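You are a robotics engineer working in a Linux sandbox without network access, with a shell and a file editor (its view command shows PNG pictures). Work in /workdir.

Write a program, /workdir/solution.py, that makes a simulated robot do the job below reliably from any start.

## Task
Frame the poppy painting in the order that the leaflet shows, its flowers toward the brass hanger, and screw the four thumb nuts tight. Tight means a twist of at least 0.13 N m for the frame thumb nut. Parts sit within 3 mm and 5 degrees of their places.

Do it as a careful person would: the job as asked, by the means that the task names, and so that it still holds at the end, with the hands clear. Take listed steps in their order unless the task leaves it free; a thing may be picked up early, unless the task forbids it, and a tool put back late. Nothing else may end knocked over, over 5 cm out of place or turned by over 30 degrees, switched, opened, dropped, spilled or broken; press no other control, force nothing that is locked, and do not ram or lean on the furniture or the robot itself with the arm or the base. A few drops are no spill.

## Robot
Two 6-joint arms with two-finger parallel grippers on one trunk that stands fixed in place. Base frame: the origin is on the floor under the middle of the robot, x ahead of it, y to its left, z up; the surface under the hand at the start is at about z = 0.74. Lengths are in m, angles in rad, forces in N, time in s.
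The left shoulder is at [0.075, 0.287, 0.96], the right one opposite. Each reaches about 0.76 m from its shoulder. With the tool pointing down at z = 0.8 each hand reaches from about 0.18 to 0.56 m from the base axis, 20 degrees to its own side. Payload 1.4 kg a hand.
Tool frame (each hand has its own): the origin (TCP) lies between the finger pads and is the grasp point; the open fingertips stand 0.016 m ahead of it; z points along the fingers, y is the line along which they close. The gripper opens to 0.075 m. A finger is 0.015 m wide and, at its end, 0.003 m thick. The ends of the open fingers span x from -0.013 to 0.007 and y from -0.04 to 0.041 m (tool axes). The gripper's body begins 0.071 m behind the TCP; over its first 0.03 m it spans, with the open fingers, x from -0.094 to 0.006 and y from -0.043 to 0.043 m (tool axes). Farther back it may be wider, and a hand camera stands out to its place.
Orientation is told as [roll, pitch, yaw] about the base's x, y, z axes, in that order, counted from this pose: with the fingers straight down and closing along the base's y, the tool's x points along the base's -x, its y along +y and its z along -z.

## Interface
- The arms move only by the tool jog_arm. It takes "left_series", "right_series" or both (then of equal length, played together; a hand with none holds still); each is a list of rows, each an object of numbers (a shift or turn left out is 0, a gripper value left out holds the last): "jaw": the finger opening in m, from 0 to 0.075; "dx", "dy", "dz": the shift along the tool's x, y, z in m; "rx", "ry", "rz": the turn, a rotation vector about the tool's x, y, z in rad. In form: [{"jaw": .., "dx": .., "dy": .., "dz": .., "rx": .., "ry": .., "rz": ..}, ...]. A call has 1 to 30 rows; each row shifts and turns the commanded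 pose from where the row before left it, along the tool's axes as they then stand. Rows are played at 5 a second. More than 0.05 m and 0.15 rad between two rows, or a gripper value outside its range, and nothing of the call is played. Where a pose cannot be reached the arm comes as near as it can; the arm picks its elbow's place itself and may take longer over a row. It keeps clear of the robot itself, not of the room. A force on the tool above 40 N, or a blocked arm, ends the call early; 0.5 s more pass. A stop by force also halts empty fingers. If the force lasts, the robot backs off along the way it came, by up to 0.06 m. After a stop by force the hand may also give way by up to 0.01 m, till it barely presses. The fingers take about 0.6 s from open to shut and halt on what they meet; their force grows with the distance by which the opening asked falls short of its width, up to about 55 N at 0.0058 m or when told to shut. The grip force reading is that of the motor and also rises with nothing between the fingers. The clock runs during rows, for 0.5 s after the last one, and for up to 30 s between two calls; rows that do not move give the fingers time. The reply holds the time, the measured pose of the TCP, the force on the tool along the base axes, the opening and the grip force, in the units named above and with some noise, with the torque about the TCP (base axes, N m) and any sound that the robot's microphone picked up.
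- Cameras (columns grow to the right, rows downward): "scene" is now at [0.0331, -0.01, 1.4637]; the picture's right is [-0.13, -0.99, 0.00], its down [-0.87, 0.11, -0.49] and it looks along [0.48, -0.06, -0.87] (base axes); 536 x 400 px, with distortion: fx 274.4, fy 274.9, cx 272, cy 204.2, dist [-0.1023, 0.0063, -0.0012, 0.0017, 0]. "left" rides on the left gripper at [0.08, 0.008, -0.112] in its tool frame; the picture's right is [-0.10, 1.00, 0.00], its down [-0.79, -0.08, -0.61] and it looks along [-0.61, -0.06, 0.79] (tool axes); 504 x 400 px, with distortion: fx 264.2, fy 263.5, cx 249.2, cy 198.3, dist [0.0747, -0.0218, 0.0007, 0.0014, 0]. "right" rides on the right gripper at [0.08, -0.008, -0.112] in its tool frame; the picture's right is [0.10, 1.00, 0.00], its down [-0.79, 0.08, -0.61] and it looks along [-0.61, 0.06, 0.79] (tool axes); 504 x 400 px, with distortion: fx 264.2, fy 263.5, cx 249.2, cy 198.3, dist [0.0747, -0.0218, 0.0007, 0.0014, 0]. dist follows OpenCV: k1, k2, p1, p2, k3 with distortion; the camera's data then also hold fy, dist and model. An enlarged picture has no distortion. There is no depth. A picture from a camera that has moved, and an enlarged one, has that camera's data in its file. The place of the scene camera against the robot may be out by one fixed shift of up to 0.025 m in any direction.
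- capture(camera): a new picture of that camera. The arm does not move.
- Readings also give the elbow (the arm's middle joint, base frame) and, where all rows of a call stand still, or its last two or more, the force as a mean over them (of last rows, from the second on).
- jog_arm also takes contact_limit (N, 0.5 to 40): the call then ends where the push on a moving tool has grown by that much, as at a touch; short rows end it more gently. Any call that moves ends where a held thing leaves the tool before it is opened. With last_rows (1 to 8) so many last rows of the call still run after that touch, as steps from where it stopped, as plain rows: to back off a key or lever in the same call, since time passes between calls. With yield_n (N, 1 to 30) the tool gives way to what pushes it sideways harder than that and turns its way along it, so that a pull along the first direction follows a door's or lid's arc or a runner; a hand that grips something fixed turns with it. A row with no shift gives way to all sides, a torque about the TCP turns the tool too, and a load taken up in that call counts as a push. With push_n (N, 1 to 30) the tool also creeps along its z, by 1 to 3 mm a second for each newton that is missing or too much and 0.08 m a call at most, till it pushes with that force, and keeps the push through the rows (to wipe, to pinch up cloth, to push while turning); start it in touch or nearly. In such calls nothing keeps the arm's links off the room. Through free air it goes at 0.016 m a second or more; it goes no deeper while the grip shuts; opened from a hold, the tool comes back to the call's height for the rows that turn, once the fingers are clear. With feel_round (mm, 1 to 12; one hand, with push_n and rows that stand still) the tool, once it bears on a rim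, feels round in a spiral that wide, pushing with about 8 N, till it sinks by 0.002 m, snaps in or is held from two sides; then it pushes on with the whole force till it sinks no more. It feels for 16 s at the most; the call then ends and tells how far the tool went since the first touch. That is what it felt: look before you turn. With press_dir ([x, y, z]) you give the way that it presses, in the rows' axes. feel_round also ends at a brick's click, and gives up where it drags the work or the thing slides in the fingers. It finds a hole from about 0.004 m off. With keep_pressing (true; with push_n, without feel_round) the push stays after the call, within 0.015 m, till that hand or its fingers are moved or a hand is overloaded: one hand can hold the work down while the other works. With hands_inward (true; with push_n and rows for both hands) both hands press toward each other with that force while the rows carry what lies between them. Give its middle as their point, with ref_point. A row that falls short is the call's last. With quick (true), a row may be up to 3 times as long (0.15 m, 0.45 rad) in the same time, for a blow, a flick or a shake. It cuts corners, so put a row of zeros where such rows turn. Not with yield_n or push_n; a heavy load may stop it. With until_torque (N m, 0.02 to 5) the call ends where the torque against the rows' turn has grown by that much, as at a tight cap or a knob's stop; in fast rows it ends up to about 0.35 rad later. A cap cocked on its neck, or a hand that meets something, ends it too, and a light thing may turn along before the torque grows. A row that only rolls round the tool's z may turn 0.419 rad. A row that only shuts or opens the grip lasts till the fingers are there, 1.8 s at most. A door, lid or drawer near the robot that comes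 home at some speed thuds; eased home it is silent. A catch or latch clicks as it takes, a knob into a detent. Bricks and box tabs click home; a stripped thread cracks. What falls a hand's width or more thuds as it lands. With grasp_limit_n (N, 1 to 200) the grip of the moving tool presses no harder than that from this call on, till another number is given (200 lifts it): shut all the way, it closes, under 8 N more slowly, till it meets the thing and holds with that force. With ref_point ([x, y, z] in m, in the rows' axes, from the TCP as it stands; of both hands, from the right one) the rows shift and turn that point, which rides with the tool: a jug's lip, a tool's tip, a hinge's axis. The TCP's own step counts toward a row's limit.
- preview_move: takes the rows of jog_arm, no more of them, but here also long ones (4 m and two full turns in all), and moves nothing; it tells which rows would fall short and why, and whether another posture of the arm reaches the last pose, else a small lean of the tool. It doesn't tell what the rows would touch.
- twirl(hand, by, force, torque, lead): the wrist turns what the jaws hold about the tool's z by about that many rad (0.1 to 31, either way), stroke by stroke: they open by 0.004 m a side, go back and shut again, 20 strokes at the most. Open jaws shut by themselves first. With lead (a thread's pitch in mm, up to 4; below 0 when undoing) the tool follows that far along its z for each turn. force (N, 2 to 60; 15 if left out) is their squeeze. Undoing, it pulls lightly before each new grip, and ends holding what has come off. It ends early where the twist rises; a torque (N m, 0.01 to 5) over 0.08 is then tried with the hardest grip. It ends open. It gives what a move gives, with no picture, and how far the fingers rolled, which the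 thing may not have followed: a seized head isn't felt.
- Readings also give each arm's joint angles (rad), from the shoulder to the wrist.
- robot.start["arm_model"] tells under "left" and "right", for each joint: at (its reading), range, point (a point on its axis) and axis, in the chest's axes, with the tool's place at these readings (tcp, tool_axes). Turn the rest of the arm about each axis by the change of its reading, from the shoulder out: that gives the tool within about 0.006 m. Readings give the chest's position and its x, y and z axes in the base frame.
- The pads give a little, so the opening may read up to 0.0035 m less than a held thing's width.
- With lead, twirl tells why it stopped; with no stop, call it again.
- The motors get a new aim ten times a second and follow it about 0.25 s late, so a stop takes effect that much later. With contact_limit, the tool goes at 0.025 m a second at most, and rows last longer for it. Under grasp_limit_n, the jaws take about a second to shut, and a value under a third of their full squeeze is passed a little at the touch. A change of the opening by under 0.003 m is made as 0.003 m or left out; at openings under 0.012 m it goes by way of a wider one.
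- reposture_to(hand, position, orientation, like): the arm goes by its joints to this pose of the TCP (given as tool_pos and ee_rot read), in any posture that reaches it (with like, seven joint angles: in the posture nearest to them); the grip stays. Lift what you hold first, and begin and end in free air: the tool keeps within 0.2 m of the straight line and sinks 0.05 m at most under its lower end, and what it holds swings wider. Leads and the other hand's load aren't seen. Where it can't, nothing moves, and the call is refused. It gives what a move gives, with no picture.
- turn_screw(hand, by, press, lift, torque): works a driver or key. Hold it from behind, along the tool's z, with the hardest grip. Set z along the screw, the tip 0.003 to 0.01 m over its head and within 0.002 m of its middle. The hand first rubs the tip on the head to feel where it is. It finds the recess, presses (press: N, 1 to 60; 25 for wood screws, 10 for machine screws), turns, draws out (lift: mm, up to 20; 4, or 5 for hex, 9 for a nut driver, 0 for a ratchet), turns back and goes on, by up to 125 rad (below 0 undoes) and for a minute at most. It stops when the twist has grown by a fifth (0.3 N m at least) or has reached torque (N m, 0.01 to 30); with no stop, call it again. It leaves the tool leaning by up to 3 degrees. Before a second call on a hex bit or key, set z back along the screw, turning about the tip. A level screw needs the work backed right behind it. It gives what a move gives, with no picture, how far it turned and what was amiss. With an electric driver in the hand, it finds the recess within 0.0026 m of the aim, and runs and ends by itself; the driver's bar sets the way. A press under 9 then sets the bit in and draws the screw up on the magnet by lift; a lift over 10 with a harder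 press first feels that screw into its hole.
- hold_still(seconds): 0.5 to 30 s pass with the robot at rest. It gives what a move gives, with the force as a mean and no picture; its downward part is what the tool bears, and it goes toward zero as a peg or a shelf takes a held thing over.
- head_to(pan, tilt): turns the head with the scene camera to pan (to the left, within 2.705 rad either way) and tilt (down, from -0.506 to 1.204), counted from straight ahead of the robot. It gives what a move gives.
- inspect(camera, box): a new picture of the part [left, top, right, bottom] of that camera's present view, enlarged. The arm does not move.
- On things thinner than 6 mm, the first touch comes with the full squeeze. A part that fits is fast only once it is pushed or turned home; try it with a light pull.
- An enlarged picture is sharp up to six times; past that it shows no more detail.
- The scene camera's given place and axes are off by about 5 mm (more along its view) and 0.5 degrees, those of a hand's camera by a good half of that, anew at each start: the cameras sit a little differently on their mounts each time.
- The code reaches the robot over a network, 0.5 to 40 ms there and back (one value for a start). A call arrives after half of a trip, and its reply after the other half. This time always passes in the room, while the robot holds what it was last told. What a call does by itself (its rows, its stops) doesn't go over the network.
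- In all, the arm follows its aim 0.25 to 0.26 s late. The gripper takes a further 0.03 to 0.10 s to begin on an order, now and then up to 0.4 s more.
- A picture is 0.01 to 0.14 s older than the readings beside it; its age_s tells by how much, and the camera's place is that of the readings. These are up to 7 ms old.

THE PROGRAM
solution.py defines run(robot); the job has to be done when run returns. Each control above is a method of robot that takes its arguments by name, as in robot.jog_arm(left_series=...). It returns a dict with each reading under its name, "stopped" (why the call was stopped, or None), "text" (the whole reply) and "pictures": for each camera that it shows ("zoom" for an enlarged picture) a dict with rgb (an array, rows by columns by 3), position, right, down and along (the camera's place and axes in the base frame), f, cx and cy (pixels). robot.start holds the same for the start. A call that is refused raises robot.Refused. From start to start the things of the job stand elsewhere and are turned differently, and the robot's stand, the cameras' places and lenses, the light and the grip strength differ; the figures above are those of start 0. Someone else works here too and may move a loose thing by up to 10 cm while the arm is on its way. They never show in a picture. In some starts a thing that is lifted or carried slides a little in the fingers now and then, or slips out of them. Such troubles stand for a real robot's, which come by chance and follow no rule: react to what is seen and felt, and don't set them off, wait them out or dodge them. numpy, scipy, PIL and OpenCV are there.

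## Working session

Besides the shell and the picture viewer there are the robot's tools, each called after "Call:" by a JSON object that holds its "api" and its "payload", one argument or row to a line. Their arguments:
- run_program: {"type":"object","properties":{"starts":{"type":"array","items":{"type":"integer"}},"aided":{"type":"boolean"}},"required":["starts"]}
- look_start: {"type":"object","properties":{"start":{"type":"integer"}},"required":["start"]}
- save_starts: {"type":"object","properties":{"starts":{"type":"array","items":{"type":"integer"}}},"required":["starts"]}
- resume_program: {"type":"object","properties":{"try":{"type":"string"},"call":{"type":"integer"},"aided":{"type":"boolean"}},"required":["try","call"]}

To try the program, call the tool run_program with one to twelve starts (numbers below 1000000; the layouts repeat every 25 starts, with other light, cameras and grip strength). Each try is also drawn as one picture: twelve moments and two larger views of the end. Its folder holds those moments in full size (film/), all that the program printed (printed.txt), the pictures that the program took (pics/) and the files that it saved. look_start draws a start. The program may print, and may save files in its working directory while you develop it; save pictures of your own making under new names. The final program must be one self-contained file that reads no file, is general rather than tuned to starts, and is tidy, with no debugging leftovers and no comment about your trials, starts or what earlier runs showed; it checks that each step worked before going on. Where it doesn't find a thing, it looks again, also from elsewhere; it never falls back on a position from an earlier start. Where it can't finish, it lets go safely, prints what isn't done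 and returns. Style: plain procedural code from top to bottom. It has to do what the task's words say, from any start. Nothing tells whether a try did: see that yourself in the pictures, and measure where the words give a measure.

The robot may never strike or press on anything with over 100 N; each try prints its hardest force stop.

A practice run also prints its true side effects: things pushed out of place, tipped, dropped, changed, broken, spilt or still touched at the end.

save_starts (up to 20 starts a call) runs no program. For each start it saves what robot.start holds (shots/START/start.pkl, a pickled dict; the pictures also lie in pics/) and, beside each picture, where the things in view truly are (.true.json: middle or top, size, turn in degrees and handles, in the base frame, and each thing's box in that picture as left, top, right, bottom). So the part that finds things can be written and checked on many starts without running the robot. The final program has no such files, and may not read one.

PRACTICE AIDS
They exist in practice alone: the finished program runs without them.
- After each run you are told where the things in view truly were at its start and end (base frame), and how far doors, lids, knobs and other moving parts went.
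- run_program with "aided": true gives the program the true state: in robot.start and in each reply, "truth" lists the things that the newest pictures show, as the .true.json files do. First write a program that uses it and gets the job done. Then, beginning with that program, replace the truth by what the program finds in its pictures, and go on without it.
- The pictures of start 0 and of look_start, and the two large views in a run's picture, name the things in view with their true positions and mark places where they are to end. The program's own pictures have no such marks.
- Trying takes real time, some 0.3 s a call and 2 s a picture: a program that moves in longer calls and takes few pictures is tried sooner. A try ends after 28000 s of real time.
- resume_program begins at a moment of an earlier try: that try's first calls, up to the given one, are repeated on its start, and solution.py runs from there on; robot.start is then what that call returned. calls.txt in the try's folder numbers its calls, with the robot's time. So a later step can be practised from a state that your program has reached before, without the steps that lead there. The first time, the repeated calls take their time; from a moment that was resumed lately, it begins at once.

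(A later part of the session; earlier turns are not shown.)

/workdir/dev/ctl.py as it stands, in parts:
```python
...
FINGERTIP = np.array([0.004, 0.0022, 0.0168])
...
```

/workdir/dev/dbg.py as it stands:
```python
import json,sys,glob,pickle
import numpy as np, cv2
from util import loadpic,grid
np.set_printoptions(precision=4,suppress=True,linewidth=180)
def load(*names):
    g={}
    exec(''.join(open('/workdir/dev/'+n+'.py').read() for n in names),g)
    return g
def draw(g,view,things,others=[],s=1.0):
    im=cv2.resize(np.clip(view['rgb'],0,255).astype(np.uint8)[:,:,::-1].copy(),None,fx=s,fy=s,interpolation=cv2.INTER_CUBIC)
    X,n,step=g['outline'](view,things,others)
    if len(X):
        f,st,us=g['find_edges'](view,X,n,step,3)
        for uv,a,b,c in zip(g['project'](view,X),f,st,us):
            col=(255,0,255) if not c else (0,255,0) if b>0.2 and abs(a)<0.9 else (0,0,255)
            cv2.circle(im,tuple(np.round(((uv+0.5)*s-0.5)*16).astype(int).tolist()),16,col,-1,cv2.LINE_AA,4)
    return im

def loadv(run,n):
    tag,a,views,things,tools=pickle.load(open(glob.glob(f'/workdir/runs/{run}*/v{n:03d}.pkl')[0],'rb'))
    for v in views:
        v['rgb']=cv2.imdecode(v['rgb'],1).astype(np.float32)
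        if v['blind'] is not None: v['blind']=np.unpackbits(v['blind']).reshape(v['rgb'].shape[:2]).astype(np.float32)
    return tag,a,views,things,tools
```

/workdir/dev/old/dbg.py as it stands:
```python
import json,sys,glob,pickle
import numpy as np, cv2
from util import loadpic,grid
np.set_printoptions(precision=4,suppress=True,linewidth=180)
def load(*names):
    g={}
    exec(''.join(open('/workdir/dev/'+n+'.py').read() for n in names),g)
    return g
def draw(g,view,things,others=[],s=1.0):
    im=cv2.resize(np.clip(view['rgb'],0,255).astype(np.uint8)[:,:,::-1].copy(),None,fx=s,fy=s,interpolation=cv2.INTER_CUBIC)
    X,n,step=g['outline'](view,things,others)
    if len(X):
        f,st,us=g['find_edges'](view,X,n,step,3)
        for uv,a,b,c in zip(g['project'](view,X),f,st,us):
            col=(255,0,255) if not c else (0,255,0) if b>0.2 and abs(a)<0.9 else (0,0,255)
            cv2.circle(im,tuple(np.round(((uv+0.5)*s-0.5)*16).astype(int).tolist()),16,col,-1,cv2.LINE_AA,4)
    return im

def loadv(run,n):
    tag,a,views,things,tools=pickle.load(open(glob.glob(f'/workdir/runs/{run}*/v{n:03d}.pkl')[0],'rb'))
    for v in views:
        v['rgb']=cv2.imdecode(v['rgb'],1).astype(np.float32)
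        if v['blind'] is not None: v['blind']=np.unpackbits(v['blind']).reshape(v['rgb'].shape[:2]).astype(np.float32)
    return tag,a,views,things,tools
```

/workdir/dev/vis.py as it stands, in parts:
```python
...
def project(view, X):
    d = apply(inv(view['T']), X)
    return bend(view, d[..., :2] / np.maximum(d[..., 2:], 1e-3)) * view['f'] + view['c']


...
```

Call:
{"api": "run_program", "payload": {
  "starts": [24,2,21],
  "aided": true
}}

```text
start 24: the program ran to its end; ended at 577 s after 337 calls; force stops 0; side effects: none; picture: runs/032_start24/film.png
truly, at the start (base frame, m): frame back middle [0.494, -0.022, 0.763], turned -89.0 degrees; poppy painting middle [0.518, -0.281, 0.755], turned -91.0 degrees; red window mount middle [0.325, 0.062, 0.755], turned -88.0 degrees; cream window mount middle [0.33, -0.32, 0.755], turned -94.0 degrees; gilt slip middle [0.303, -0.121, 0.755], turned -76.0 degrees; acrylic pane middle [0.278, 0.232, 0.755], turned -88.0 degrees; walnut frame middle [0.537, 0.26, 0.746], turned -59.0 degrees; frame thumb nut middle [0.57, -0.169, 0.746], turned 73.0 degrees; frame thumb nut middle [0.525, -0.398, 0.746], turned 31.0 degrees; frame thumb nut middle [0.633, -0.003, 0.746], turned -169.0 degrees; frame thumb nut middle [0.441, -0.397, 0.746], turned -45.0 degrees; sheet rest middle [0.33, -0.32, 0.747], turned -94.0 degrees; sheet rest middle [0.278, 0.232, 0.747], turned -88.0 degrees; sheet rest middle [0.303, -0.121, 0.747], turned -76.0 degrees; sheet rest middle [0.518, -0.281, 0.747], turned -91.0 degrees; sheet rest middle [0.325, 0.062, 0.747], turned -88.0 degrees
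truly, at the end (base frame, m): frame back middle [0.498, -0.022, 0.763], turned -88.0 degrees; poppy painting middle [0.486, -0.022, 0.749], turned -88.0 degrees; red window mount middle [0.486, -0.023, 0.752], turned -88.0 degrees; cream window mount middle [0.486, -0.023, 0.755], turned 92.0 degrees; gilt slip middle [0.486, -0.023, 0.758], turned -88.0 degrees; acrylic pane middle [0.485, -0.022, 0.761], turned -88.0 degrees; walnut frame middle [0.485, -0.023, 0.769], turned -88.0 degrees; frame thumb nut middle [0.57, -0.169, 0.746], turned 73.0 degrees; frame thumb nut middle [0.525, -0.398, 0.746], turned 31.0 degrees; frame thumb nut middle [0.633, -0.003, 0.746], turned -169.0 degrees; frame thumb nut middle [0.441, -0.397, 0.746], turned -45.0 degrees; red tube middle [0.313, -0.539, 0.748], turned -5.0 degrees; sheet rest middle [0.279, 0.227, 0.747], turned -86.0 degrees; white box right front ear middle [0.278, -0.652, 0.741], turned to -0.0 degrees (shut 90.0, open 0.0); sheet rest middle [0.33, -0.32, 0.747], turned -94.0 degrees; white box inner wall middle [0.383, -0.6, 0.741], turned to -0.0 degrees (shut 90.0, open 0.0)
truly, parts that move: white box inner wall turns from 90 (shut) to 0 (open) degrees: -0 at the start, -0 to -0 on the way, -0 at the end; white box wall top turns from 90 (shut) to 0 (open) degrees: -0 at the start, -0 to -0 on the way, -0 at the end; white box right front ear turns from 90 (shut) to 0 (open) degrees: -0 at the start, -0 to -0 on the way, -0 at the end; white box left front ear turns from 90 (shut) to 0 (open) degrees: -0 at the start, -0 to -0 on the way, -0 at the end; white box front wall turns from 90 (shut) to 0 (open) degrees: -0 at the start, -0 to -0 on the way, -0 at the end
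Setback: the back is not where it was
Setback: the back is not where it was
Setback: the back is not where it was
Setback: the fingers did not close on the part
Setback: the fingers did not close on the part
Setback: the fingers did not close on the part
Setback: the fingers did not close on the part
Setback: the back is not where it was
Stopped: five tries in a row have failed. Not laid: frame - nuts not tight: 4.

start 2: the program ran to its end; ended at 662 s after 485 calls; force stops 0; side effects: none; picture: runs/032_start2/film.png
truly, at the start (base frame, m): frame back middle [0.482, -0.035, 0.763], turned 86.0 degrees; poppy painting middle [0.473, -0.277, 0.755], turned -102.0 degrees; red window mount middle [0.279, 0.032, 0.755], turned -96.0 degrees; cream window mount middle [0.317, -0.359, 0.755], turned -97.0 degrees; gilt slip middle [0.284, -0.179, 0.755], turned -87.0 degrees; acrylic pane middle [0.308, 0.219, 0.755], turned -71.0 degrees; walnut frame middle [0.496, 0.201, 0.746], turned -77.0 degrees; frame thumb nut middle [0.567, -0.397, 0.746], turned -64.0 degrees; frame thumb nut middle [0.22, -0.294, 0.746], turned -68.0 degrees; frame thumb nut middle [0.596, -0.232, 0.746], turned -95.0 degrees; frame thumb nut middle [0.454, -0.494, 0.746], turned 6.0 degrees; sheet rest middle [0.279, 0.032, 0.747], turned -96.0 degrees; sheet rest middle [0.317, -0.359, 0.747], turned -97.0 degrees; sheet rest middle [0.473, -0.277, 0.747], turned -102.0 degrees; sheet rest middle [0.284, -0.179, 0.747], turned -87.0 degrees; sheet rest middle [0.308, 0.219, 0.747], turned -71.0 degrees
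truly, at the end (base frame, m): frame back middle [0.504, -0.064, 0.763], turned -107.0 degrees; poppy painting middle [0.493, -0.061, 0.749], turned -107.0 degrees; red window mount middle [0.493, -0.062, 0.752], turned -107.0 degrees; cream window mount middle [0.493, -0.062, 0.755], turned 73.0 degrees; gilt slip middle [0.493, -0.062, 0.758], turned -107.0 degrees; acrylic pane middle [0.492, -0.06, 0.761], turned -107.0 degrees; walnut frame middle [0.492, -0.061, 0.769], turned -106.0 degrees; frame thumb nut middle [0.567, -0.397, 0.746], turned -64.0 degrees; frame thumb nut middle [0.58, -0.215, 0.75], turned -50.0 degrees; frame thumb nut middle [0.597, -0.232, 0.746], turned -95.0 degrees; frame thumb nut middle [0.454, -0.494, 0.746], turned 6.0 degrees; sheet rest middle [0.309, 0.218, 0.747], turned -71.0 degrees; red tube middle [0.313, -0.589, 0.748], turned -5.0 degrees; sheet rest middle [0.317, -0.359, 0.747], turned -97.0 degrees; white box right front ear middle [0.278, -0.702, 0.741], turned to -0.0 degrees (shut 90.0, open 0.0); white box inner wall middle [0.383, -0.65, 0.741], turned to -0.0 degrees (shut 90.0, open 0.0)
truly, parts that move: white box inner wall turns from 90 (shut) to 0 (open) degrees: -0 at the start, -0 to -0 on the way, -0 at the end; white box right front ear turns from 90 (shut) to 0 (open) degrees: -0 at the start, -0 to -0 on the way, -0 at the end
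Setback: the fingers did not close on the part
Setback: cannot find the back
Setback: cannot find the back
Setback: cannot find the back
Setback: cannot find the back
Stopped: five tries in a row have failed. Not laid: nothing - nuts not tight: 4.

start 21: the program ran to its end; ended at 553 s after 384 calls; force stops 0; side effects: none; picture: runs/032_start21/film.png
truly, at the start (base frame, m): frame back middle [0.426, 0.019, 0.763], turned -89.0 degrees; poppy painting middle [0.405, -0.189, 0.755], turned -103.0 degrees; red window mount middle [0.249, 0.116, 0.755], turned -92.0 degrees; cream window mount middle [0.244, -0.275, 0.755], turned -85.0 degrees; gilt slip middle [0.241, -0.073, 0.755], turned -81.0 degrees; acrylic pane middle [0.271, 0.288, 0.755], turned -95.0 degrees; walnut frame middle [0.472, 0.314, 0.746], turned 21.0 degrees; frame thumb nut middle [0.438, -0.337, 0.746], turned -154.0 degrees; frame thumb nut middle [0.57, -0.051, 0.746], turned -82.0 degrees; frame thumb nut middle [0.653, -0.285, 0.746], turned -125.0 degrees; frame thumb nut middle [0.334, -0.422, 0.746], turned 151.0 degrees; sheet rest middle [0.249, 0.116, 0.747], turned -92.0 degrees; sheet rest middle [0.241, -0.073, 0.747], turned -81.0 degrees; sheet rest middle [0.271, 0.288, 0.747], turned -95.0 degrees; sheet rest middle [0.405, -0.189, 0.747], turned -103.0 degrees; sheet rest middle [0.244, -0.275, 0.747], turned -85.0 degrees
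truly, at the end (base frame, m): frame back middle [0.427, 0.024, 0.763], turned -89.0 degrees; poppy painting middle [0.414, 0.024, 0.749], turned -89.0 degrees; red window mount middle [0.414, 0.024, 0.752], turned -89.0 degrees; cream window mount middle [0.414, 0.024, 0.755], turned 91.0 degrees; gilt slip middle [0.414, 0.025, 0.758], turned -89.0 degrees; acrylic pane middle [0.414, 0.024, 0.761], turned -89.0 degrees; walnut frame middle [0.415, 0.024, 0.769], turned -89.0 degrees; frame thumb nut middle [0.438, -0.337, 0.746], turned -154.0 degrees; frame thumb nut middle [0.57, -0.051, 0.746], turned -82.0 degrees; frame thumb nut middle [0.653, -0.285, 0.746], turned -125.0 degrees; frame thumb nut middle [0.334, -0.422, 0.746], turned 151.0 degrees; red tube middle [0.263, -0.489, 0.748], turned -5.0 degrees; sheet rest middle [0.271, 0.287, 0.747], turned -95.0 degrees; white box right front ear middle [0.228, -0.602, 0.741], turned to -0.0 degrees (shut 90.0, open 0.0); white box inner wall middle [0.333, -0.55, 0.741], turned to -0.0 degrees (shut 90.0, open 0.0); sheet rest middle [0.244, -0.275, 0.747], turned -85.0 degrees
truly, parts that move: white box right front ear turns from 90 (shut) to 0 (open) degrees: -0 at the start, -0 to -0 on the way, -0 at the end; white box inner wall turns from 90 (shut) to 0 (open) degrees: -0 at the start, -0 to -0 on the way, -0 at the end; white box wall top turns from 90 (shut) to 0 (open) degrees: -0 at the start, -0 to -0 on the way, -0 at the end
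Setback: the cream slipped out of the fingers
Setback: the back is not where it was
Setback: cannot find the back
Setback: cannot find the back
Setback: the frame is not in the back
Setback: the back is not where it was
Stopped: five tries in a row have failed. Not laid: frame - nuts not tight: 4.
```

```bash
cd /workdir; grep -E "SETBACK|SEAT|NUDGE|WAY|SLIDE|MODEL|SURVEY|stopped|SOUND|tops" runs/032_start24/trail.txt | cut -c1-200; echo; grep -n -A14 "MARK frame_laid" runs/032_start24/trail.txt | cut -c1-200 | head -30
```

```text
[10 6s 17r] SURVEY []  pic=12
[22 32s 37r] MODEL left 4 [ 1.09 -0.17  0.17 -0.96 -0.49  3.48] [ 0.48  0.76 -4.2   5.15 -2.47  9.12 -6.25  1.68 -3.36  1.87] 
[35 56s 59r] MODEL right 4 [ 0.06 -0.71  0.53  1.49  0.64 -2.54] [ 1.42  2.86  0.02 14.08 -0.74  4.75  0.84 -0.83 -4.46  3.65] 
[35 56s 63r] WAYS [0.08, -0.02, -0.02, -0.02, 0.02, 0.01] 
[35 56s 63r] WAY painting right 0.9153687591290547 1 [38.   33.   22.   44.    0.46] 0.0 
[67 110s 132r] SEAT painting over [-0.31 -0.99 -1.69 -1.01] high [0.   0.19 0.29 0.1 ] [0.93, 0.93, 0.9, 0.9, 0.9, 0.92, 0.94, 0.93, 0.94] share=0.944 count=255 pic=41
[68 110s 133r] WAY red right 1.02235987755983 3 [] 0.007640122440170118 
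[78 130s 155r] SETBACK the back is not where it was 
[87 138s 175r] SURVEY []  pic=60
[89 151s 195r] SETBACK the back is not where it was 
[98 159s 218r] SURVEY []  pic=74
[100 172s 238r] SETBACK the back is not where it was 
[109 180s 260r] SURVEY []  pic=88
[126 222s 327r] SEAT red over [-2.24 -1.31 -0.18 -0.69] high [ 0.49  5.98 11.67  6.18] [0.73, 0.74, 0.73, 0.73, 0.73, 0.73, 0.74, 0.73, 0.73] share=0.7364 count=545 pic=106
[127 222s 328r] NUDGE red right 2 0.006 1.14 
[143 256s 358r] SEAT red over [-1.4  -1.22 -0.6  -0.81] high [-2.28 -0.73 -1.64 -3.19] [0.66, 0.66, 0.64, 0.65, 0.64, 0.65, 0.64, 0.63, 0.65] share=0.6626 count=326 pic=120
[144 256s 359r] WAY cream right 1.02235987755983 1 [] 0.007640122440170118 
[172 318s 447r] SEAT cream over [-1.8  -1.19 -0.2  -0.81] high [-0.01 -0.46 -0.63 -0.19] [0.84, 0.83, 0.84, 0.83, 0.83, 0.83, 0.84, 0.83, 0.83] share=0.8399 count=514 pic=143
[173 318s 449r] WAY gilt right 1.02235987755983 3 [] 0.007640122440170118 
[196 366s 520r] SEAT gilt over [-1.71 -1.32 -0.29 -0.68] high [-0.09 -0.43 -0.26  0.09] [0.81, 0.75, 0.72, 0.76, 0.79, 0.81, 0.8, 0.81, 0.77] share=0.8094 count=503 pic=163
[197 366s 521r] WAY pane right 0.9816912707048393 0 [38.   14.   22.   44.    0.46] 0.0 
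[232 424s 609r] SEAT pane over [-0.59 -0.73 -1.41 -1.27] high [-0.05  0.2   0.   -0.25] [0.9, 0.91, 0.91, 0.9, 0.91, 0.9, 0.91, 0.91, 0.91] share=0.9096 count=478 pic=186
[233 424s 610r] WAY frame left 0.9923598775598299 3 [] 0.007640122440170118 
[242 446s 624r] SETBACK the fingers did not close on the part 
[254 456s 638r] SURVEY []  pic=198
[254 456s 638r] WAY frame left 1.02235987755983 3 [] 0.007640122440170118 
[262 473s 651r] SETBACK the fingers did not close on the part 
[274 483s 664r] SURVEY []  pic=210
[274 483s 664r] WAY frame left 1.02235987755983 3 [] 0.007640122440170118 
[280 496s 674r] SETBACK the fingers did not close on the part 
[292 506s 688r] SURVEY []  pic=221
[292 506s 688r] WAY frame left 1.02235987755983 3 [] 0.007640122440170118 
[300 524s 702r] SETBACK the fingers did not close on the part 
[312 534s 717r] SURVEY []  pic=233
[312 534s 717r] WAY frame left 1.02235987755983 3 [] 0.007640122440170118 
[330 564s 752r] tops [36.09 35.9  35.52 35.71] 
[336 571s 763r] SETBACK the back is not where it was 

460:[334 569s 760r] MARK frame_laid call 334 
461-[334 569s 760r] travel left [486.15  39.05 860.  ] lift=0.0 room=0.002 margin=0.1735
462-[336 571s 762r] locate left share=0.5085 count=120 off=[ -1.68   2.73   1.52   0.4   15.19 -22.  ] pic=250
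463-[336 571s 762r] refit back [ 0.6   0.36  0.   -0.    0.    0.8 ] share=0.6111 count=22 pic=251
464-[336 571s 763r] locate left share=0.7222 count=26 off=[-0.13 -0.31  0.22  1.85 -0.91 -0.63] pic=252
465-[336 571s 763r] locate left share=0.8056 count=29 off=[ -0.65  -0.73   1.34  10.6  -10.29   1.51] pic=253
466-[336 571s 763r] SETBACK the back is not where it was 
467-[336 571s 763r] MARK setback7 call 336 
468-[336 571s 763r] travel left [ 210.  350. 1000.] lift=0.0 room=-0.0009 margin=0.2251
469-[337 577s 766r] END ['painting', 'red', 'cream', 'gilt', 'pane'] [] 8 
```

```bash
cd /workdir && grep -E "SETBACK|SEAT|NUDGE|WAY|SLIDE|SURVEY|stopped|SOUND|tops" runs/032_start21/trail.txt | cut -c1-180; echo;  grep -E "SETBACK|SEAT|NUDGE|WAY|SLIDE|SURVEY|stopped|SOUND|tops" runs/032_start2/trail.txt | cut -c1-180; cat dev/show.py
```

```text
[10 7s 17r] SURVEY []  pic=12
[35 57s 62r] WAYS [0.03, 0.01, -0.02, 0.03, 0.13, 0.01] 
[35 57s 63r] WAY painting right 0.9658647303255177 2 [38.   22.   18.   44.    0.46] 0.0 
[67 113s 134r] SEAT painting over [-0.83 -0.73 -1.17 -1.27] high [0.04 0.04 0.14 0.14] [0.94, 0.94, 0.94, 0.94, 0.94, 0.94, 0.94, 0.94, 0.94] share=0.9414 count=227 pic=41
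[68 113s 135r] WAY red left 0.9923598775598299 1 [] 0.007640122440170118 
[92 164s 202r] SEAT red over [-1.16 -0.86 -0.84 -1.19] high [-1.24 -0.09 -2.18 -3.33] [0.67, 0.66, 0.68, 0.61, 0.64, 0.64, 0.64, 0.66, 0.7] share=0.6978 count=322 pic=61
[93 164s 203r] WAY cream right 0.9923598775598299 1 [] 0.007640122440170118 
[108 199s 247r] stopped right why=stopped in row 3 (right hand): the held thing left the tool; the commanded pose is now the measured one
[108 199s 247r] SETBACK the cream slipped out of the fingers 
[119 210s 263r] SURVEY []  pic=81
[125 226s 279r] SEAT cream over [-1.45  1.01 -0.55 -3.38] high [ 4.25  8.7   4.12 -0.33] [0.79, 0.8, 0.79, 0.79, 0.8, 0.79, 0.79, 0.8, 0.79] share=0.7983 count=578 pic=90
[126 226s 280r] NUDGE cream right 1 0.00734927239997379 1.14 
[140 256s 307r] SEAT cream over [-1.28 -0.29 -0.72 -1.71] high [-0.05 -0.48 -0.64 -0.21] [0.85, 0.85, 0.89, 0.85, 0.85, 0.86, 0.86, 0.84, 0.85] share=0.8895 count=454 pic=103
[141 256s 309r] WAY gilt left 0.9713598775598299 1 [] 0.02864012244017012 
[169 317s 396r] SEAT gilt over [ 0.16 -0.09 -2.21 -1.92] high [-2.76 -1.48  1.03 -0.26] [0.63, 0.63, 0.62, 0.61, 0.63, 0.58, 0.56, 0.65, 0.6] share=0.6536 count=369 pic=127
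[170 317s 398r] WAY pane right 0.8043872155912111 0 [50.   14.   22.   44.    0.46] 0.08000000000000002 
[203 380s 491r] SEAT pane over [-0.6  -0.61 -1.4  -1.39] high [-0.02  0.26  0.02 -0.26] [0.76, 0.76, 0.77, 0.77, 0.77, 0.77, 0.77, 0.76, 0.76] share=0.7686 count=353 pic=148
[204 380s 492r] WAY frame left 0.9923598775598299 1 [] 0.007640122440170118 
[227 427s 544r] tops [38.4  38.06 37.7  38.04] 
[233 434s 553r] SETBACK the back is not where it was 
[244 444s 563r] SURVEY ['back']  pic=173
[254 450s 571r] SURVEY ['back']  pic=174
[264 456s 580r] SURVEY ['back']  pic=175
[274 463s 587r] SURVEY ['back']  pic=176
[274 463s 587r] SETBACK cannot find the back 
[282 465s 592r] SURVEY ['back']  pic=177
[292 470s 599r] SURVEY ['back']  pic=178
[302 478s 606r] SURVEY ['back']  pic=179
[312 484s 613r] SURVEY ['back']  pic=180
[312 484s 613r] SETBACK cannot find the back 
[320 486s 618r] SURVEY ['back']  pic=181
[330 492s 624r] SURVEY ['back']  pic=182
[340 499s 633r] SURVEY []  pic=188
[346 511s 644r] SEAT frame over [-0.16  0.11 -1.86 -2.13] high [-0.45 -0.62  0.49  0.66] [0.15, 0.21, 0.23, 0.26, 0.28, 0.3, 0.24, 0.21, 0.23] share=0.2814 count=141 pic=197
[347 511s 646r] SETBACK the frame is not in the back 
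[357 521s 654r] SURVEY ['back']  pic=198
[367 527s 660r] SURVEY ['back']  pic=199
[377 534s 669r] SURVEY []  pic=205
[382 546s 679r] SETBACK the back is not where it was 

[10 7s 18r] SURVEY []  pic=12
[35 57s 61r] WAYS [3.0, -0.02, -0.02, -0.02, -0.01, 0.04] 
[35 57s 65r] SLIDE right 18 23 [492.67 -52.82] -109.17713162546872 
[49 92s 109r] SLIDE right 7 7 [491.84 -56.2 ] -103.26284030277114 
[60 115s 135r] WAY painting right 0.9502753441689413 1 [38.   27.   18.   44.    0.46] 0.0 
[98 173s 209r] SEAT painting over [-1.28 -0.96 -0.72 -1.04] high [0.03 0.08 0.19 0.14] [0.94, 0.95, 0.96, 0.94, 0.94, 0.95, 0.95, 0.94, 0.95] share=0.9585 count=234 pic=60
[99 173s 210r] WAY red right 1.02235987755983 3 [] 0.007640122440170118 
[126 227s 287r] SEAT red over [-1.59 -1.58 -0.42 -0.46] high [-2.24 -0.25 -1.3  -3.28] [0.59, 0.58, 0.58, 0.6, 0.5, 0.58, 0.58, 0.52, 0.58] share=0.5991 count=255 pic=84
[127 227s 289r] WAY cream right 1.02235987755983 1 [] 0.007640122440170118 
[153 285s 376r] SEAT cream over [-1.84 -1.44 -0.16 -0.56] high [-0.15 -0.49 -0.47 -0.12] [0.87, 0.87, 0.88, 0.87, 0.88, 0.86, 0.88, 0.88, 0.87] share=0.8815 count=445 pic=106
[154 285s 378r] WAY gilt right 1.02235987755983 3 [] 0.007640122440170118 
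[179 339s 461r] SEAT gilt over [-1.57 -1.49 -0.43 -0.51] high [-0.4  -0.52 -0.67 -0.55] [0.81, 0.73, 0.79, 0.72, 0.74, 0.74, 0.73, 0.73, 0.72] share=0.8058 count=362 pic=128
[180 339s 463r] WAY pane right 1.027069831256692 0 [33.   14.   14.   44.    0.46] 0.0 
[215 398s 555r] SEAT pane over [-0.52 -0.67 -1.48 -1.33] high [-0.23 -0.03 -0.15 -0.36] [0.92, 0.92, 0.92, 0.91, 0.92, 0.91, 0.92, 0.92, 0.92] share=0.9226 count=407 pic=151
[216 398s 557r] WAY frame left 0.9029203673205104 3 [] 0.09707963267948964 
[239 441s 603r] tops [43.72 45.11 46.07 44.67] 
[249 453s 620r] tops [36.98 36.52 36.18 36.65] 
[259 466s 635r] SEAT frame over [-1.48 -1.39 -0.52 -0.61] high [-0.82 -0.92 -1.11 -1.  ] [0.51, 0.51, 0.51, 0.51, 0.51, 0.51, 0.51, 0.51, 0.51] share=0.507 count=290 pic=191
[328 568s 770r] SETBACK the fingers did not close on the part 
[341 581s 784r] SURVEY ['back']  pic=219
[351 587s 791r] SURVEY ['back']  pic=220
[361 594s 800r] SURVEY ['back']  pic=221
[371 600s 808r] SURVEY ['back']  pic=222
[371 600s 809r] SETBACK cannot find the back 
[379 602s 814r] SURVEY ['back']  pic=223
[389 608s 822r] SURVEY ['back']  pic=224
[399 614s 830r] SURVEY ['back']  pic=225
[409 621s 837r] SURVEY ['back']  pic=226
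[409 621s 837r] SETBACK cannot find the back 
[417 623s 842r] SURVEY ['back']  pic=227
[427 628s 849r] SURVEY ['back']  pic=228
[437 635s 857r] SURVEY ['back']  pic=229
[447 641s 866r] SURVEY ['back']  pic=230
[447 641s 866r] SETBACK cannot find the back 
[455 644s 871r] SURVEY ['back']  pic=231
[465 649s 879r] SURVEY ['back']  pic=232
[475 656s 889r] SURVEY ['back']  pic=233
[485 662s 897r] SURVEY ['back']  pic=234
[485 662s 897r] SETBACK cannot find the back 
import sys,cv2,numpy as np
# show.py run cols scale n n n ...
run=sys.argv[1]; cols=int(sys.argv[2]); s=float(sys.argv[3])
import glob
d=glob.glob(f'/workdir/runs/{run}*')[0]
ims=[]
for n in sys.argv[4:]:
    for k in (range(int(n.split('-')[0]),int(n.split('-')[-1])+1)):
        im=cv2.imread(f'{d}/v{k:03d}.jpg')
        if im is None: continue
        im=cv2.resize(im,None,fx=s,fy=s,interpolation=cv2.INTER_AREA); cv2.putText(im,str(k),(4,16),0,0.55,(255,255,255),2); ims.append(im)
W=max(i.shape[1] for i in ims); H=max(i.shape[0] for i in ims)
ims=[cv2.copyMakeBorder(i,0,H-i.shape[0],0,W-i.shape[1],0) for i in ims]
while len(ims)%cols: ims.append(ims[0]*0)
cv2.imwrite('/tmp/a.png',np.vstack([np.hstack(ims[i:i+cols]) for i in range(0,len(ims),cols)]))
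```

```bash
cd /workdir && awk '/WAY red/{f=1} f{print} /SETBACK/{if(f)exit}' runs/032_start24/trail.txt | cut -c1-170; awk '/WAY frame/{f=1} f{print} /SETBACK/{if(f)exit}' runs/032_start24/trail.txt | cut -c1-170; grep jaw runs/032_start*/trail.txt | cut -c1-120; python3 dev/show.py 032_start24 3 0.9 47-49 186 189 190
```

```text
[68 110s 133r] WAY red right 1.02235987755983 3 [] 0.007640122440170118 
[68 110s 133r] travel right [271.7   61.05 814.09] lift=0.0 room=0.002 margin=0.6251
[70 118s 139r] locate right share=0.839 count=248 off=[ 1.54 -0.37  0.57 -1.28  0.51  0.55] pic=42
[70 118s 139r] refit red [-0.04 -0.04 -0.    0.    0.   -0.02] share=0.9617 count=176 pic=43
[70 118s 139r] locate right share=0.9727 count=178 off=[-0.05  0.08  0.12 -2.13  0.28 -0.84] pic=44
[72 122s 142r] locate right share=0.9227 count=191 off=[ 0.41  0.08  0.48  1.87  0.02 -1.08] pic=45
[73 123s 143r] at grip [ 0.55 -0.73 -0.46 -2.64  2.31 -1.26] 
[74 126s 147r] jaw 0.0192 0.02 15.1 
[76 128s 150r] refit red [ -0.97  -0.24  -0.27  -1.79 -13.07   0.75] share=0.6872 count=127 pic=46
[76 128s 150r] travel right [430.39 -23.31 845.41] lift=0.0 room=0.002 margin=0.3077
[78 130s 155r] locate right share=0.7771 count=131 off=[-0.79 -0.21 -1.26  8.21 -0.19 -6.61] pic=47
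[78 130s 155r] refit back [-0.21  0.2   0.   -0.   -0.   -0.77] share=0.8235 count=28 pic=48
[78 130s 155r] locate right share=0.8235 count=28 off=[ 0.05  0.16 -0.17  0.54  0.63 -0.47] pic=49
[78 130s 155r] locate right share=0.7778 count=28 off=[ 3.35 -2.94  4.83 -9.67 23.27 16.55] pic=50
[78 130s 155r] SETBACK the back is not where it was 
[233 424s 610r] WAY frame left 0.9923598775598299 3 [] 0.007640122440170118 
[233 424s 610r] travel right [ 190. -470. 1000.] lift=0.0 room=0.002 margin=0.3271
[234 432s 614r] travel left [476.21 231.98 804.59] lift=0.0 room=-0.0073 margin=0.6001
[236 436s 617r] locate left share=0.7467 count=172 off=[ -5.08  -1.98  -2.83  -4.72 -17.71  11.99] pic=187
[236 436s 617r] refit frame [ 0.06 -0.15 -0.   -0.    0.    7.89] share=0.8556 count=160 pic=188
[236 436s 617r] locate left share=0.8214 count=116 off=[ 0.15  0.29  1.13  0.38  5.98 -0.55] pic=189
[238 439s 619r] locate left share=0.8429 count=181 off=[ 0.65  0.12 -0.08 -2.08  0.31  0.87] pic=190
[240 442s 622r] locate left share=0.8443 count=179 off=[ 0.13 -0.53 -0.1   1.35  1.26 -1.25] pic=191
[241 444s 623r] at grip [ 0.71  1.07 -0.75  0.29  1.72  2.98] 
[242 446s 624r] jaw 0.0 0.027999999999999997 44.1 
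[242 446s 624r] SETBACK the fingers did not close on the part 
runs/032_start2/trail.txt:[43 78s 83r] jaw 0.0201 0.02 36.6 
runs/032_start2/trail.txt:[55 107s 122r] jaw 0.0201 0.02 37.2 
runs/032_start2/trail.txt:[105 189s 223r] jaw 0.0192 0.02 11.8 
runs/032_start2/trail.txt:[133 243s 301r] jaw 0.0152 0.016 12.6 
runs/032_start2/trail.txt:[160 304s 391r] jaw 0.0105 0.011 12.4 
runs/032_start2/trail.txt:[225 421s 575r] jaw 0.0273 0.027999999999999997 52.2 
runs/032_start2/trail.txt:[270 485s 650r] jaw 0.0192 0.022 25.4 
runs/032_start2/trail.txt:[285 507s 672r] jaw 0.0198 0.022 22.7 
runs/032_start2/trail.txt:[322 556s 744r] jaw 0.0239 0.022 11.2 
runs/032_start2/trail.txt:[323 559s 755r] TURN 0 0.61 -1.634032633686958 twist=-0.01 rise=-0.0 jaw=0.0
runs/032_start2/trail.txt:[328 568s 770r] jaw 0.004 0.022 11.2 
runs/032_start21/trail.txt:[75 134s 151r] jaw 0.0193 0.02 9.5 
runs/032_start21/trail.txt:[100 182s 217r] jaw 0.0153 0.016 15.1 
runs/032_start21/trail.txt:[148 280s 327r] jaw 0.0103 0.011 26.4 
runs/032_start21/trail.txt:[213 404s 512r] jaw 0.0273 0.027999999999999997 54.1 
runs/032_start24/trail.txt:[74 126s 147r] jaw 0.0192 0.02 15.1 
runs/032_start24/trail.txt:[152 276s 374r] jaw 0.0151 0.016 15.0 
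runs/032_start24/trail.txt:[179 336s 462r] jaw 0.0102 0.011 13.1 
runs/032_start24/trail.txt:[242 446s 624r] jaw 0.0 0.027999999999999997 44.1 
runs/032_start24/trail.txt:[262 473s 651r] jaw 0.0 0.027999999999999997 44.3 
runs/032_start24/trail.txt:[280 496s 674r] jaw 0.0 0.027999999999999997 43.7 
runs/032_start24/trail.txt:[300 524s 702r] jaw 0.0 0.027999999999999997 44.1 
runs/032_start24/trail.txt:[320 551s 730r] jaw 0.0269 0.027999999999999997 57.0 
```

View /tmp/a.png

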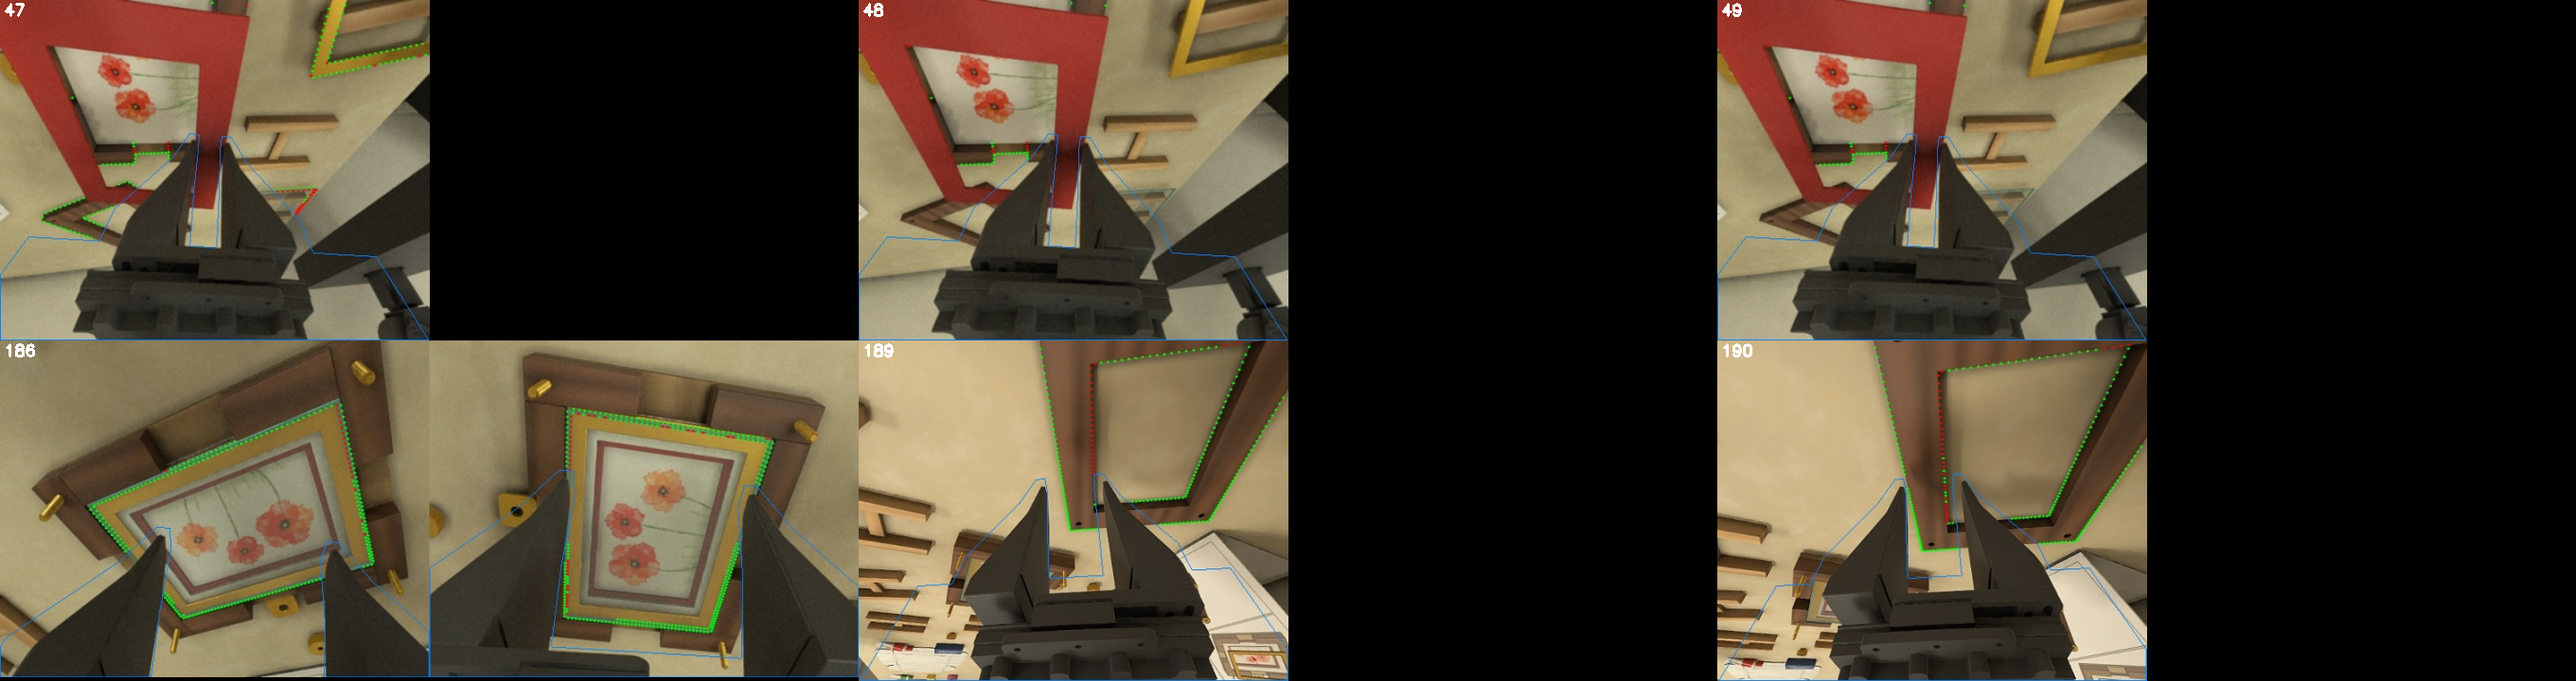

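```bash
cd /workdir && grep -h tips runs/032_start*/trail.txt; sed -n 1,200p runs/032_start24/trail.txt | grep -E "locate" | head -8; grep -h "tips " runs/023*/trail.txt runs/024*/trail.txt| head -12; python3 dev/show.py 032_start24 2 1.3 13-16
```

```text
[22 33s 35r] tips left [-0.38 -1.6   0.44] 
[35 57s 56r] tips right [-2.16 -0.21  0.61] 
[22 33s 35r] tips left [ 0.58  1.3  -5.91] 
[35 57s 55r] tips right [ 1.74 -1.59 -6.26] 
[22 32s 35r] tips left [  5.43   0.42 -10.28] 
[35 56s 55r] tips right [ 1.75  0.83 -3.88] 
[22 32s 36r] locate left share=0.893 count=295 off=[  1.11  -3.36   0.05 -34.19 -36.07  38.47] pic=13
[22 32s 36r] locate left share=0.8686 count=425 off=[ -0.52  -7.5    2.69  -6.34 -17.65 -11.45] pic=14
[22 32s 36r] locate left share=0.9086 count=373 off=[ 2.44  7.68 -2.54  6.5   9.93  1.81] pic=15
[22 32s 37r] locate left share=0.8889 count=210 off=[ 0.19  0.41  0.85  3.06 -2.98 -2.42] pic=16
[35 56s 56r] locate right share=0.9418 count=358 off=[ -9.52  -0.6    4.84 -25.15  12.62  43.73] pic=17
[35 56s 57r] locate right share=0.7676 count=375 off=[ 2.72 -1.22  0.53 -7.85 -7.95  1.95] pic=18
[35 56s 58r] locate right share=0.9324 count=391 off=[ 0.42  0.56 -0.61 -9.56  1.5  -0.78] pic=19
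[35 56s 59r] locate right share=0.9 count=227 off=[-0.19 -0.5  -0.35  6.72 -2.48  2.75] pic=20
[17 22s 15r] tips left [-0.34  1.75 -1.81] 
[30 45s 29r] tips right [ 3.91 -2.36 -8.88] 
[17 23s 14r] tips left [ 0.59  1.29 -5.83] 
[30 45s 26r] tips right [ 1.73 -1.58 -6.25] 
[17 22s 15r] tips left [ 2.18 -2.38 -2.04] 
[30 44s 29r] tips right [ 1.83  0.81 -3.91] 
[17 23s 15r] tips left [-4.28  2.97 -0.36] 
[30 46s 29r] tips right [-0.78 -3.08 -2.05] 
```

View /tmp/a.png

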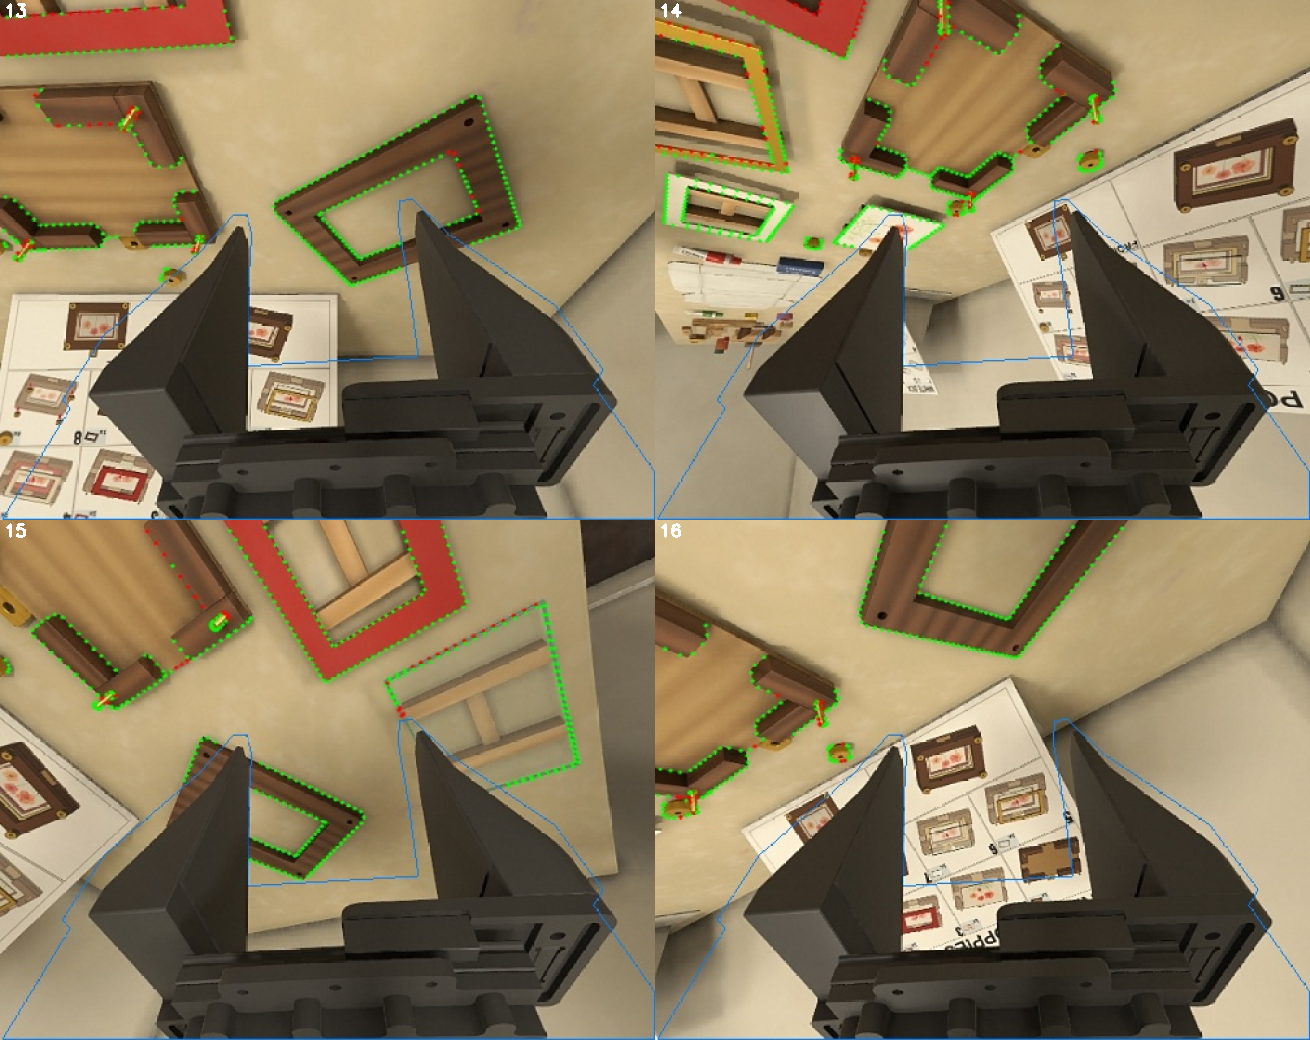

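```bash
cd /workdir/dev && cat > t18.py <<'E'
from dbg import *
g=load('geo','kin','vis','ctl'); g['trail']=lambda *a,**k:print(a); globals().update(g)
out=[]
for run,hand,n0 in [('032_start24','left',13),('032_start24','right',17),('032_start21','left',13),('032_start21','right',17),('032_start2/','left',13),('032_start2/','right',17)]:
    d=pickle.load(open(glob.glob(f'/workdir/runs/{run.rstrip("/")}/mark_ready.pkl')[0],'rb'))[0]
    arm=d['arms'][hand]; r=run.rstrip('/')
    views=[]
    for n in range(n0,n0+4):
        v=pickle.load(open(f'/workdir/runs/{r}/v{n:03d}.pkl','rb'))[2][0]; v['rgb']=cv2.imdecode(v['rgb'],1).astype(np.float32); views.append(v)
    view=dict(views[0],T=arm.camera,rgb=np.max([v['rgb'] for v in views],0))
    for s in (1,-1):
        uv=project(view,FINGERTIP*[1,s,1]+[0,s*0.0375,0]); c=uv.round().astype(int)
        im=cv2.resize(view['rgb'][c[1]-20:c[1]+30,c[0]-25:c[0]+25].astype(np.uint8)[:,:,::-1],None,fx=5,fy=5,interpolation=cv2.INTER_NEAREST)
        cv2.circle(im,tuple(((uv-c+[25.5,20.5])*5).astype(int).tolist()),3,(0,0,255),-1); out.append(im)
cv2.imwrite('/tmp/a.png',np.vstack([np.hstack(out[i:i+4]) for i in (0,4,8)]))
E
python3 t18.py
```

```text
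(no output)
```

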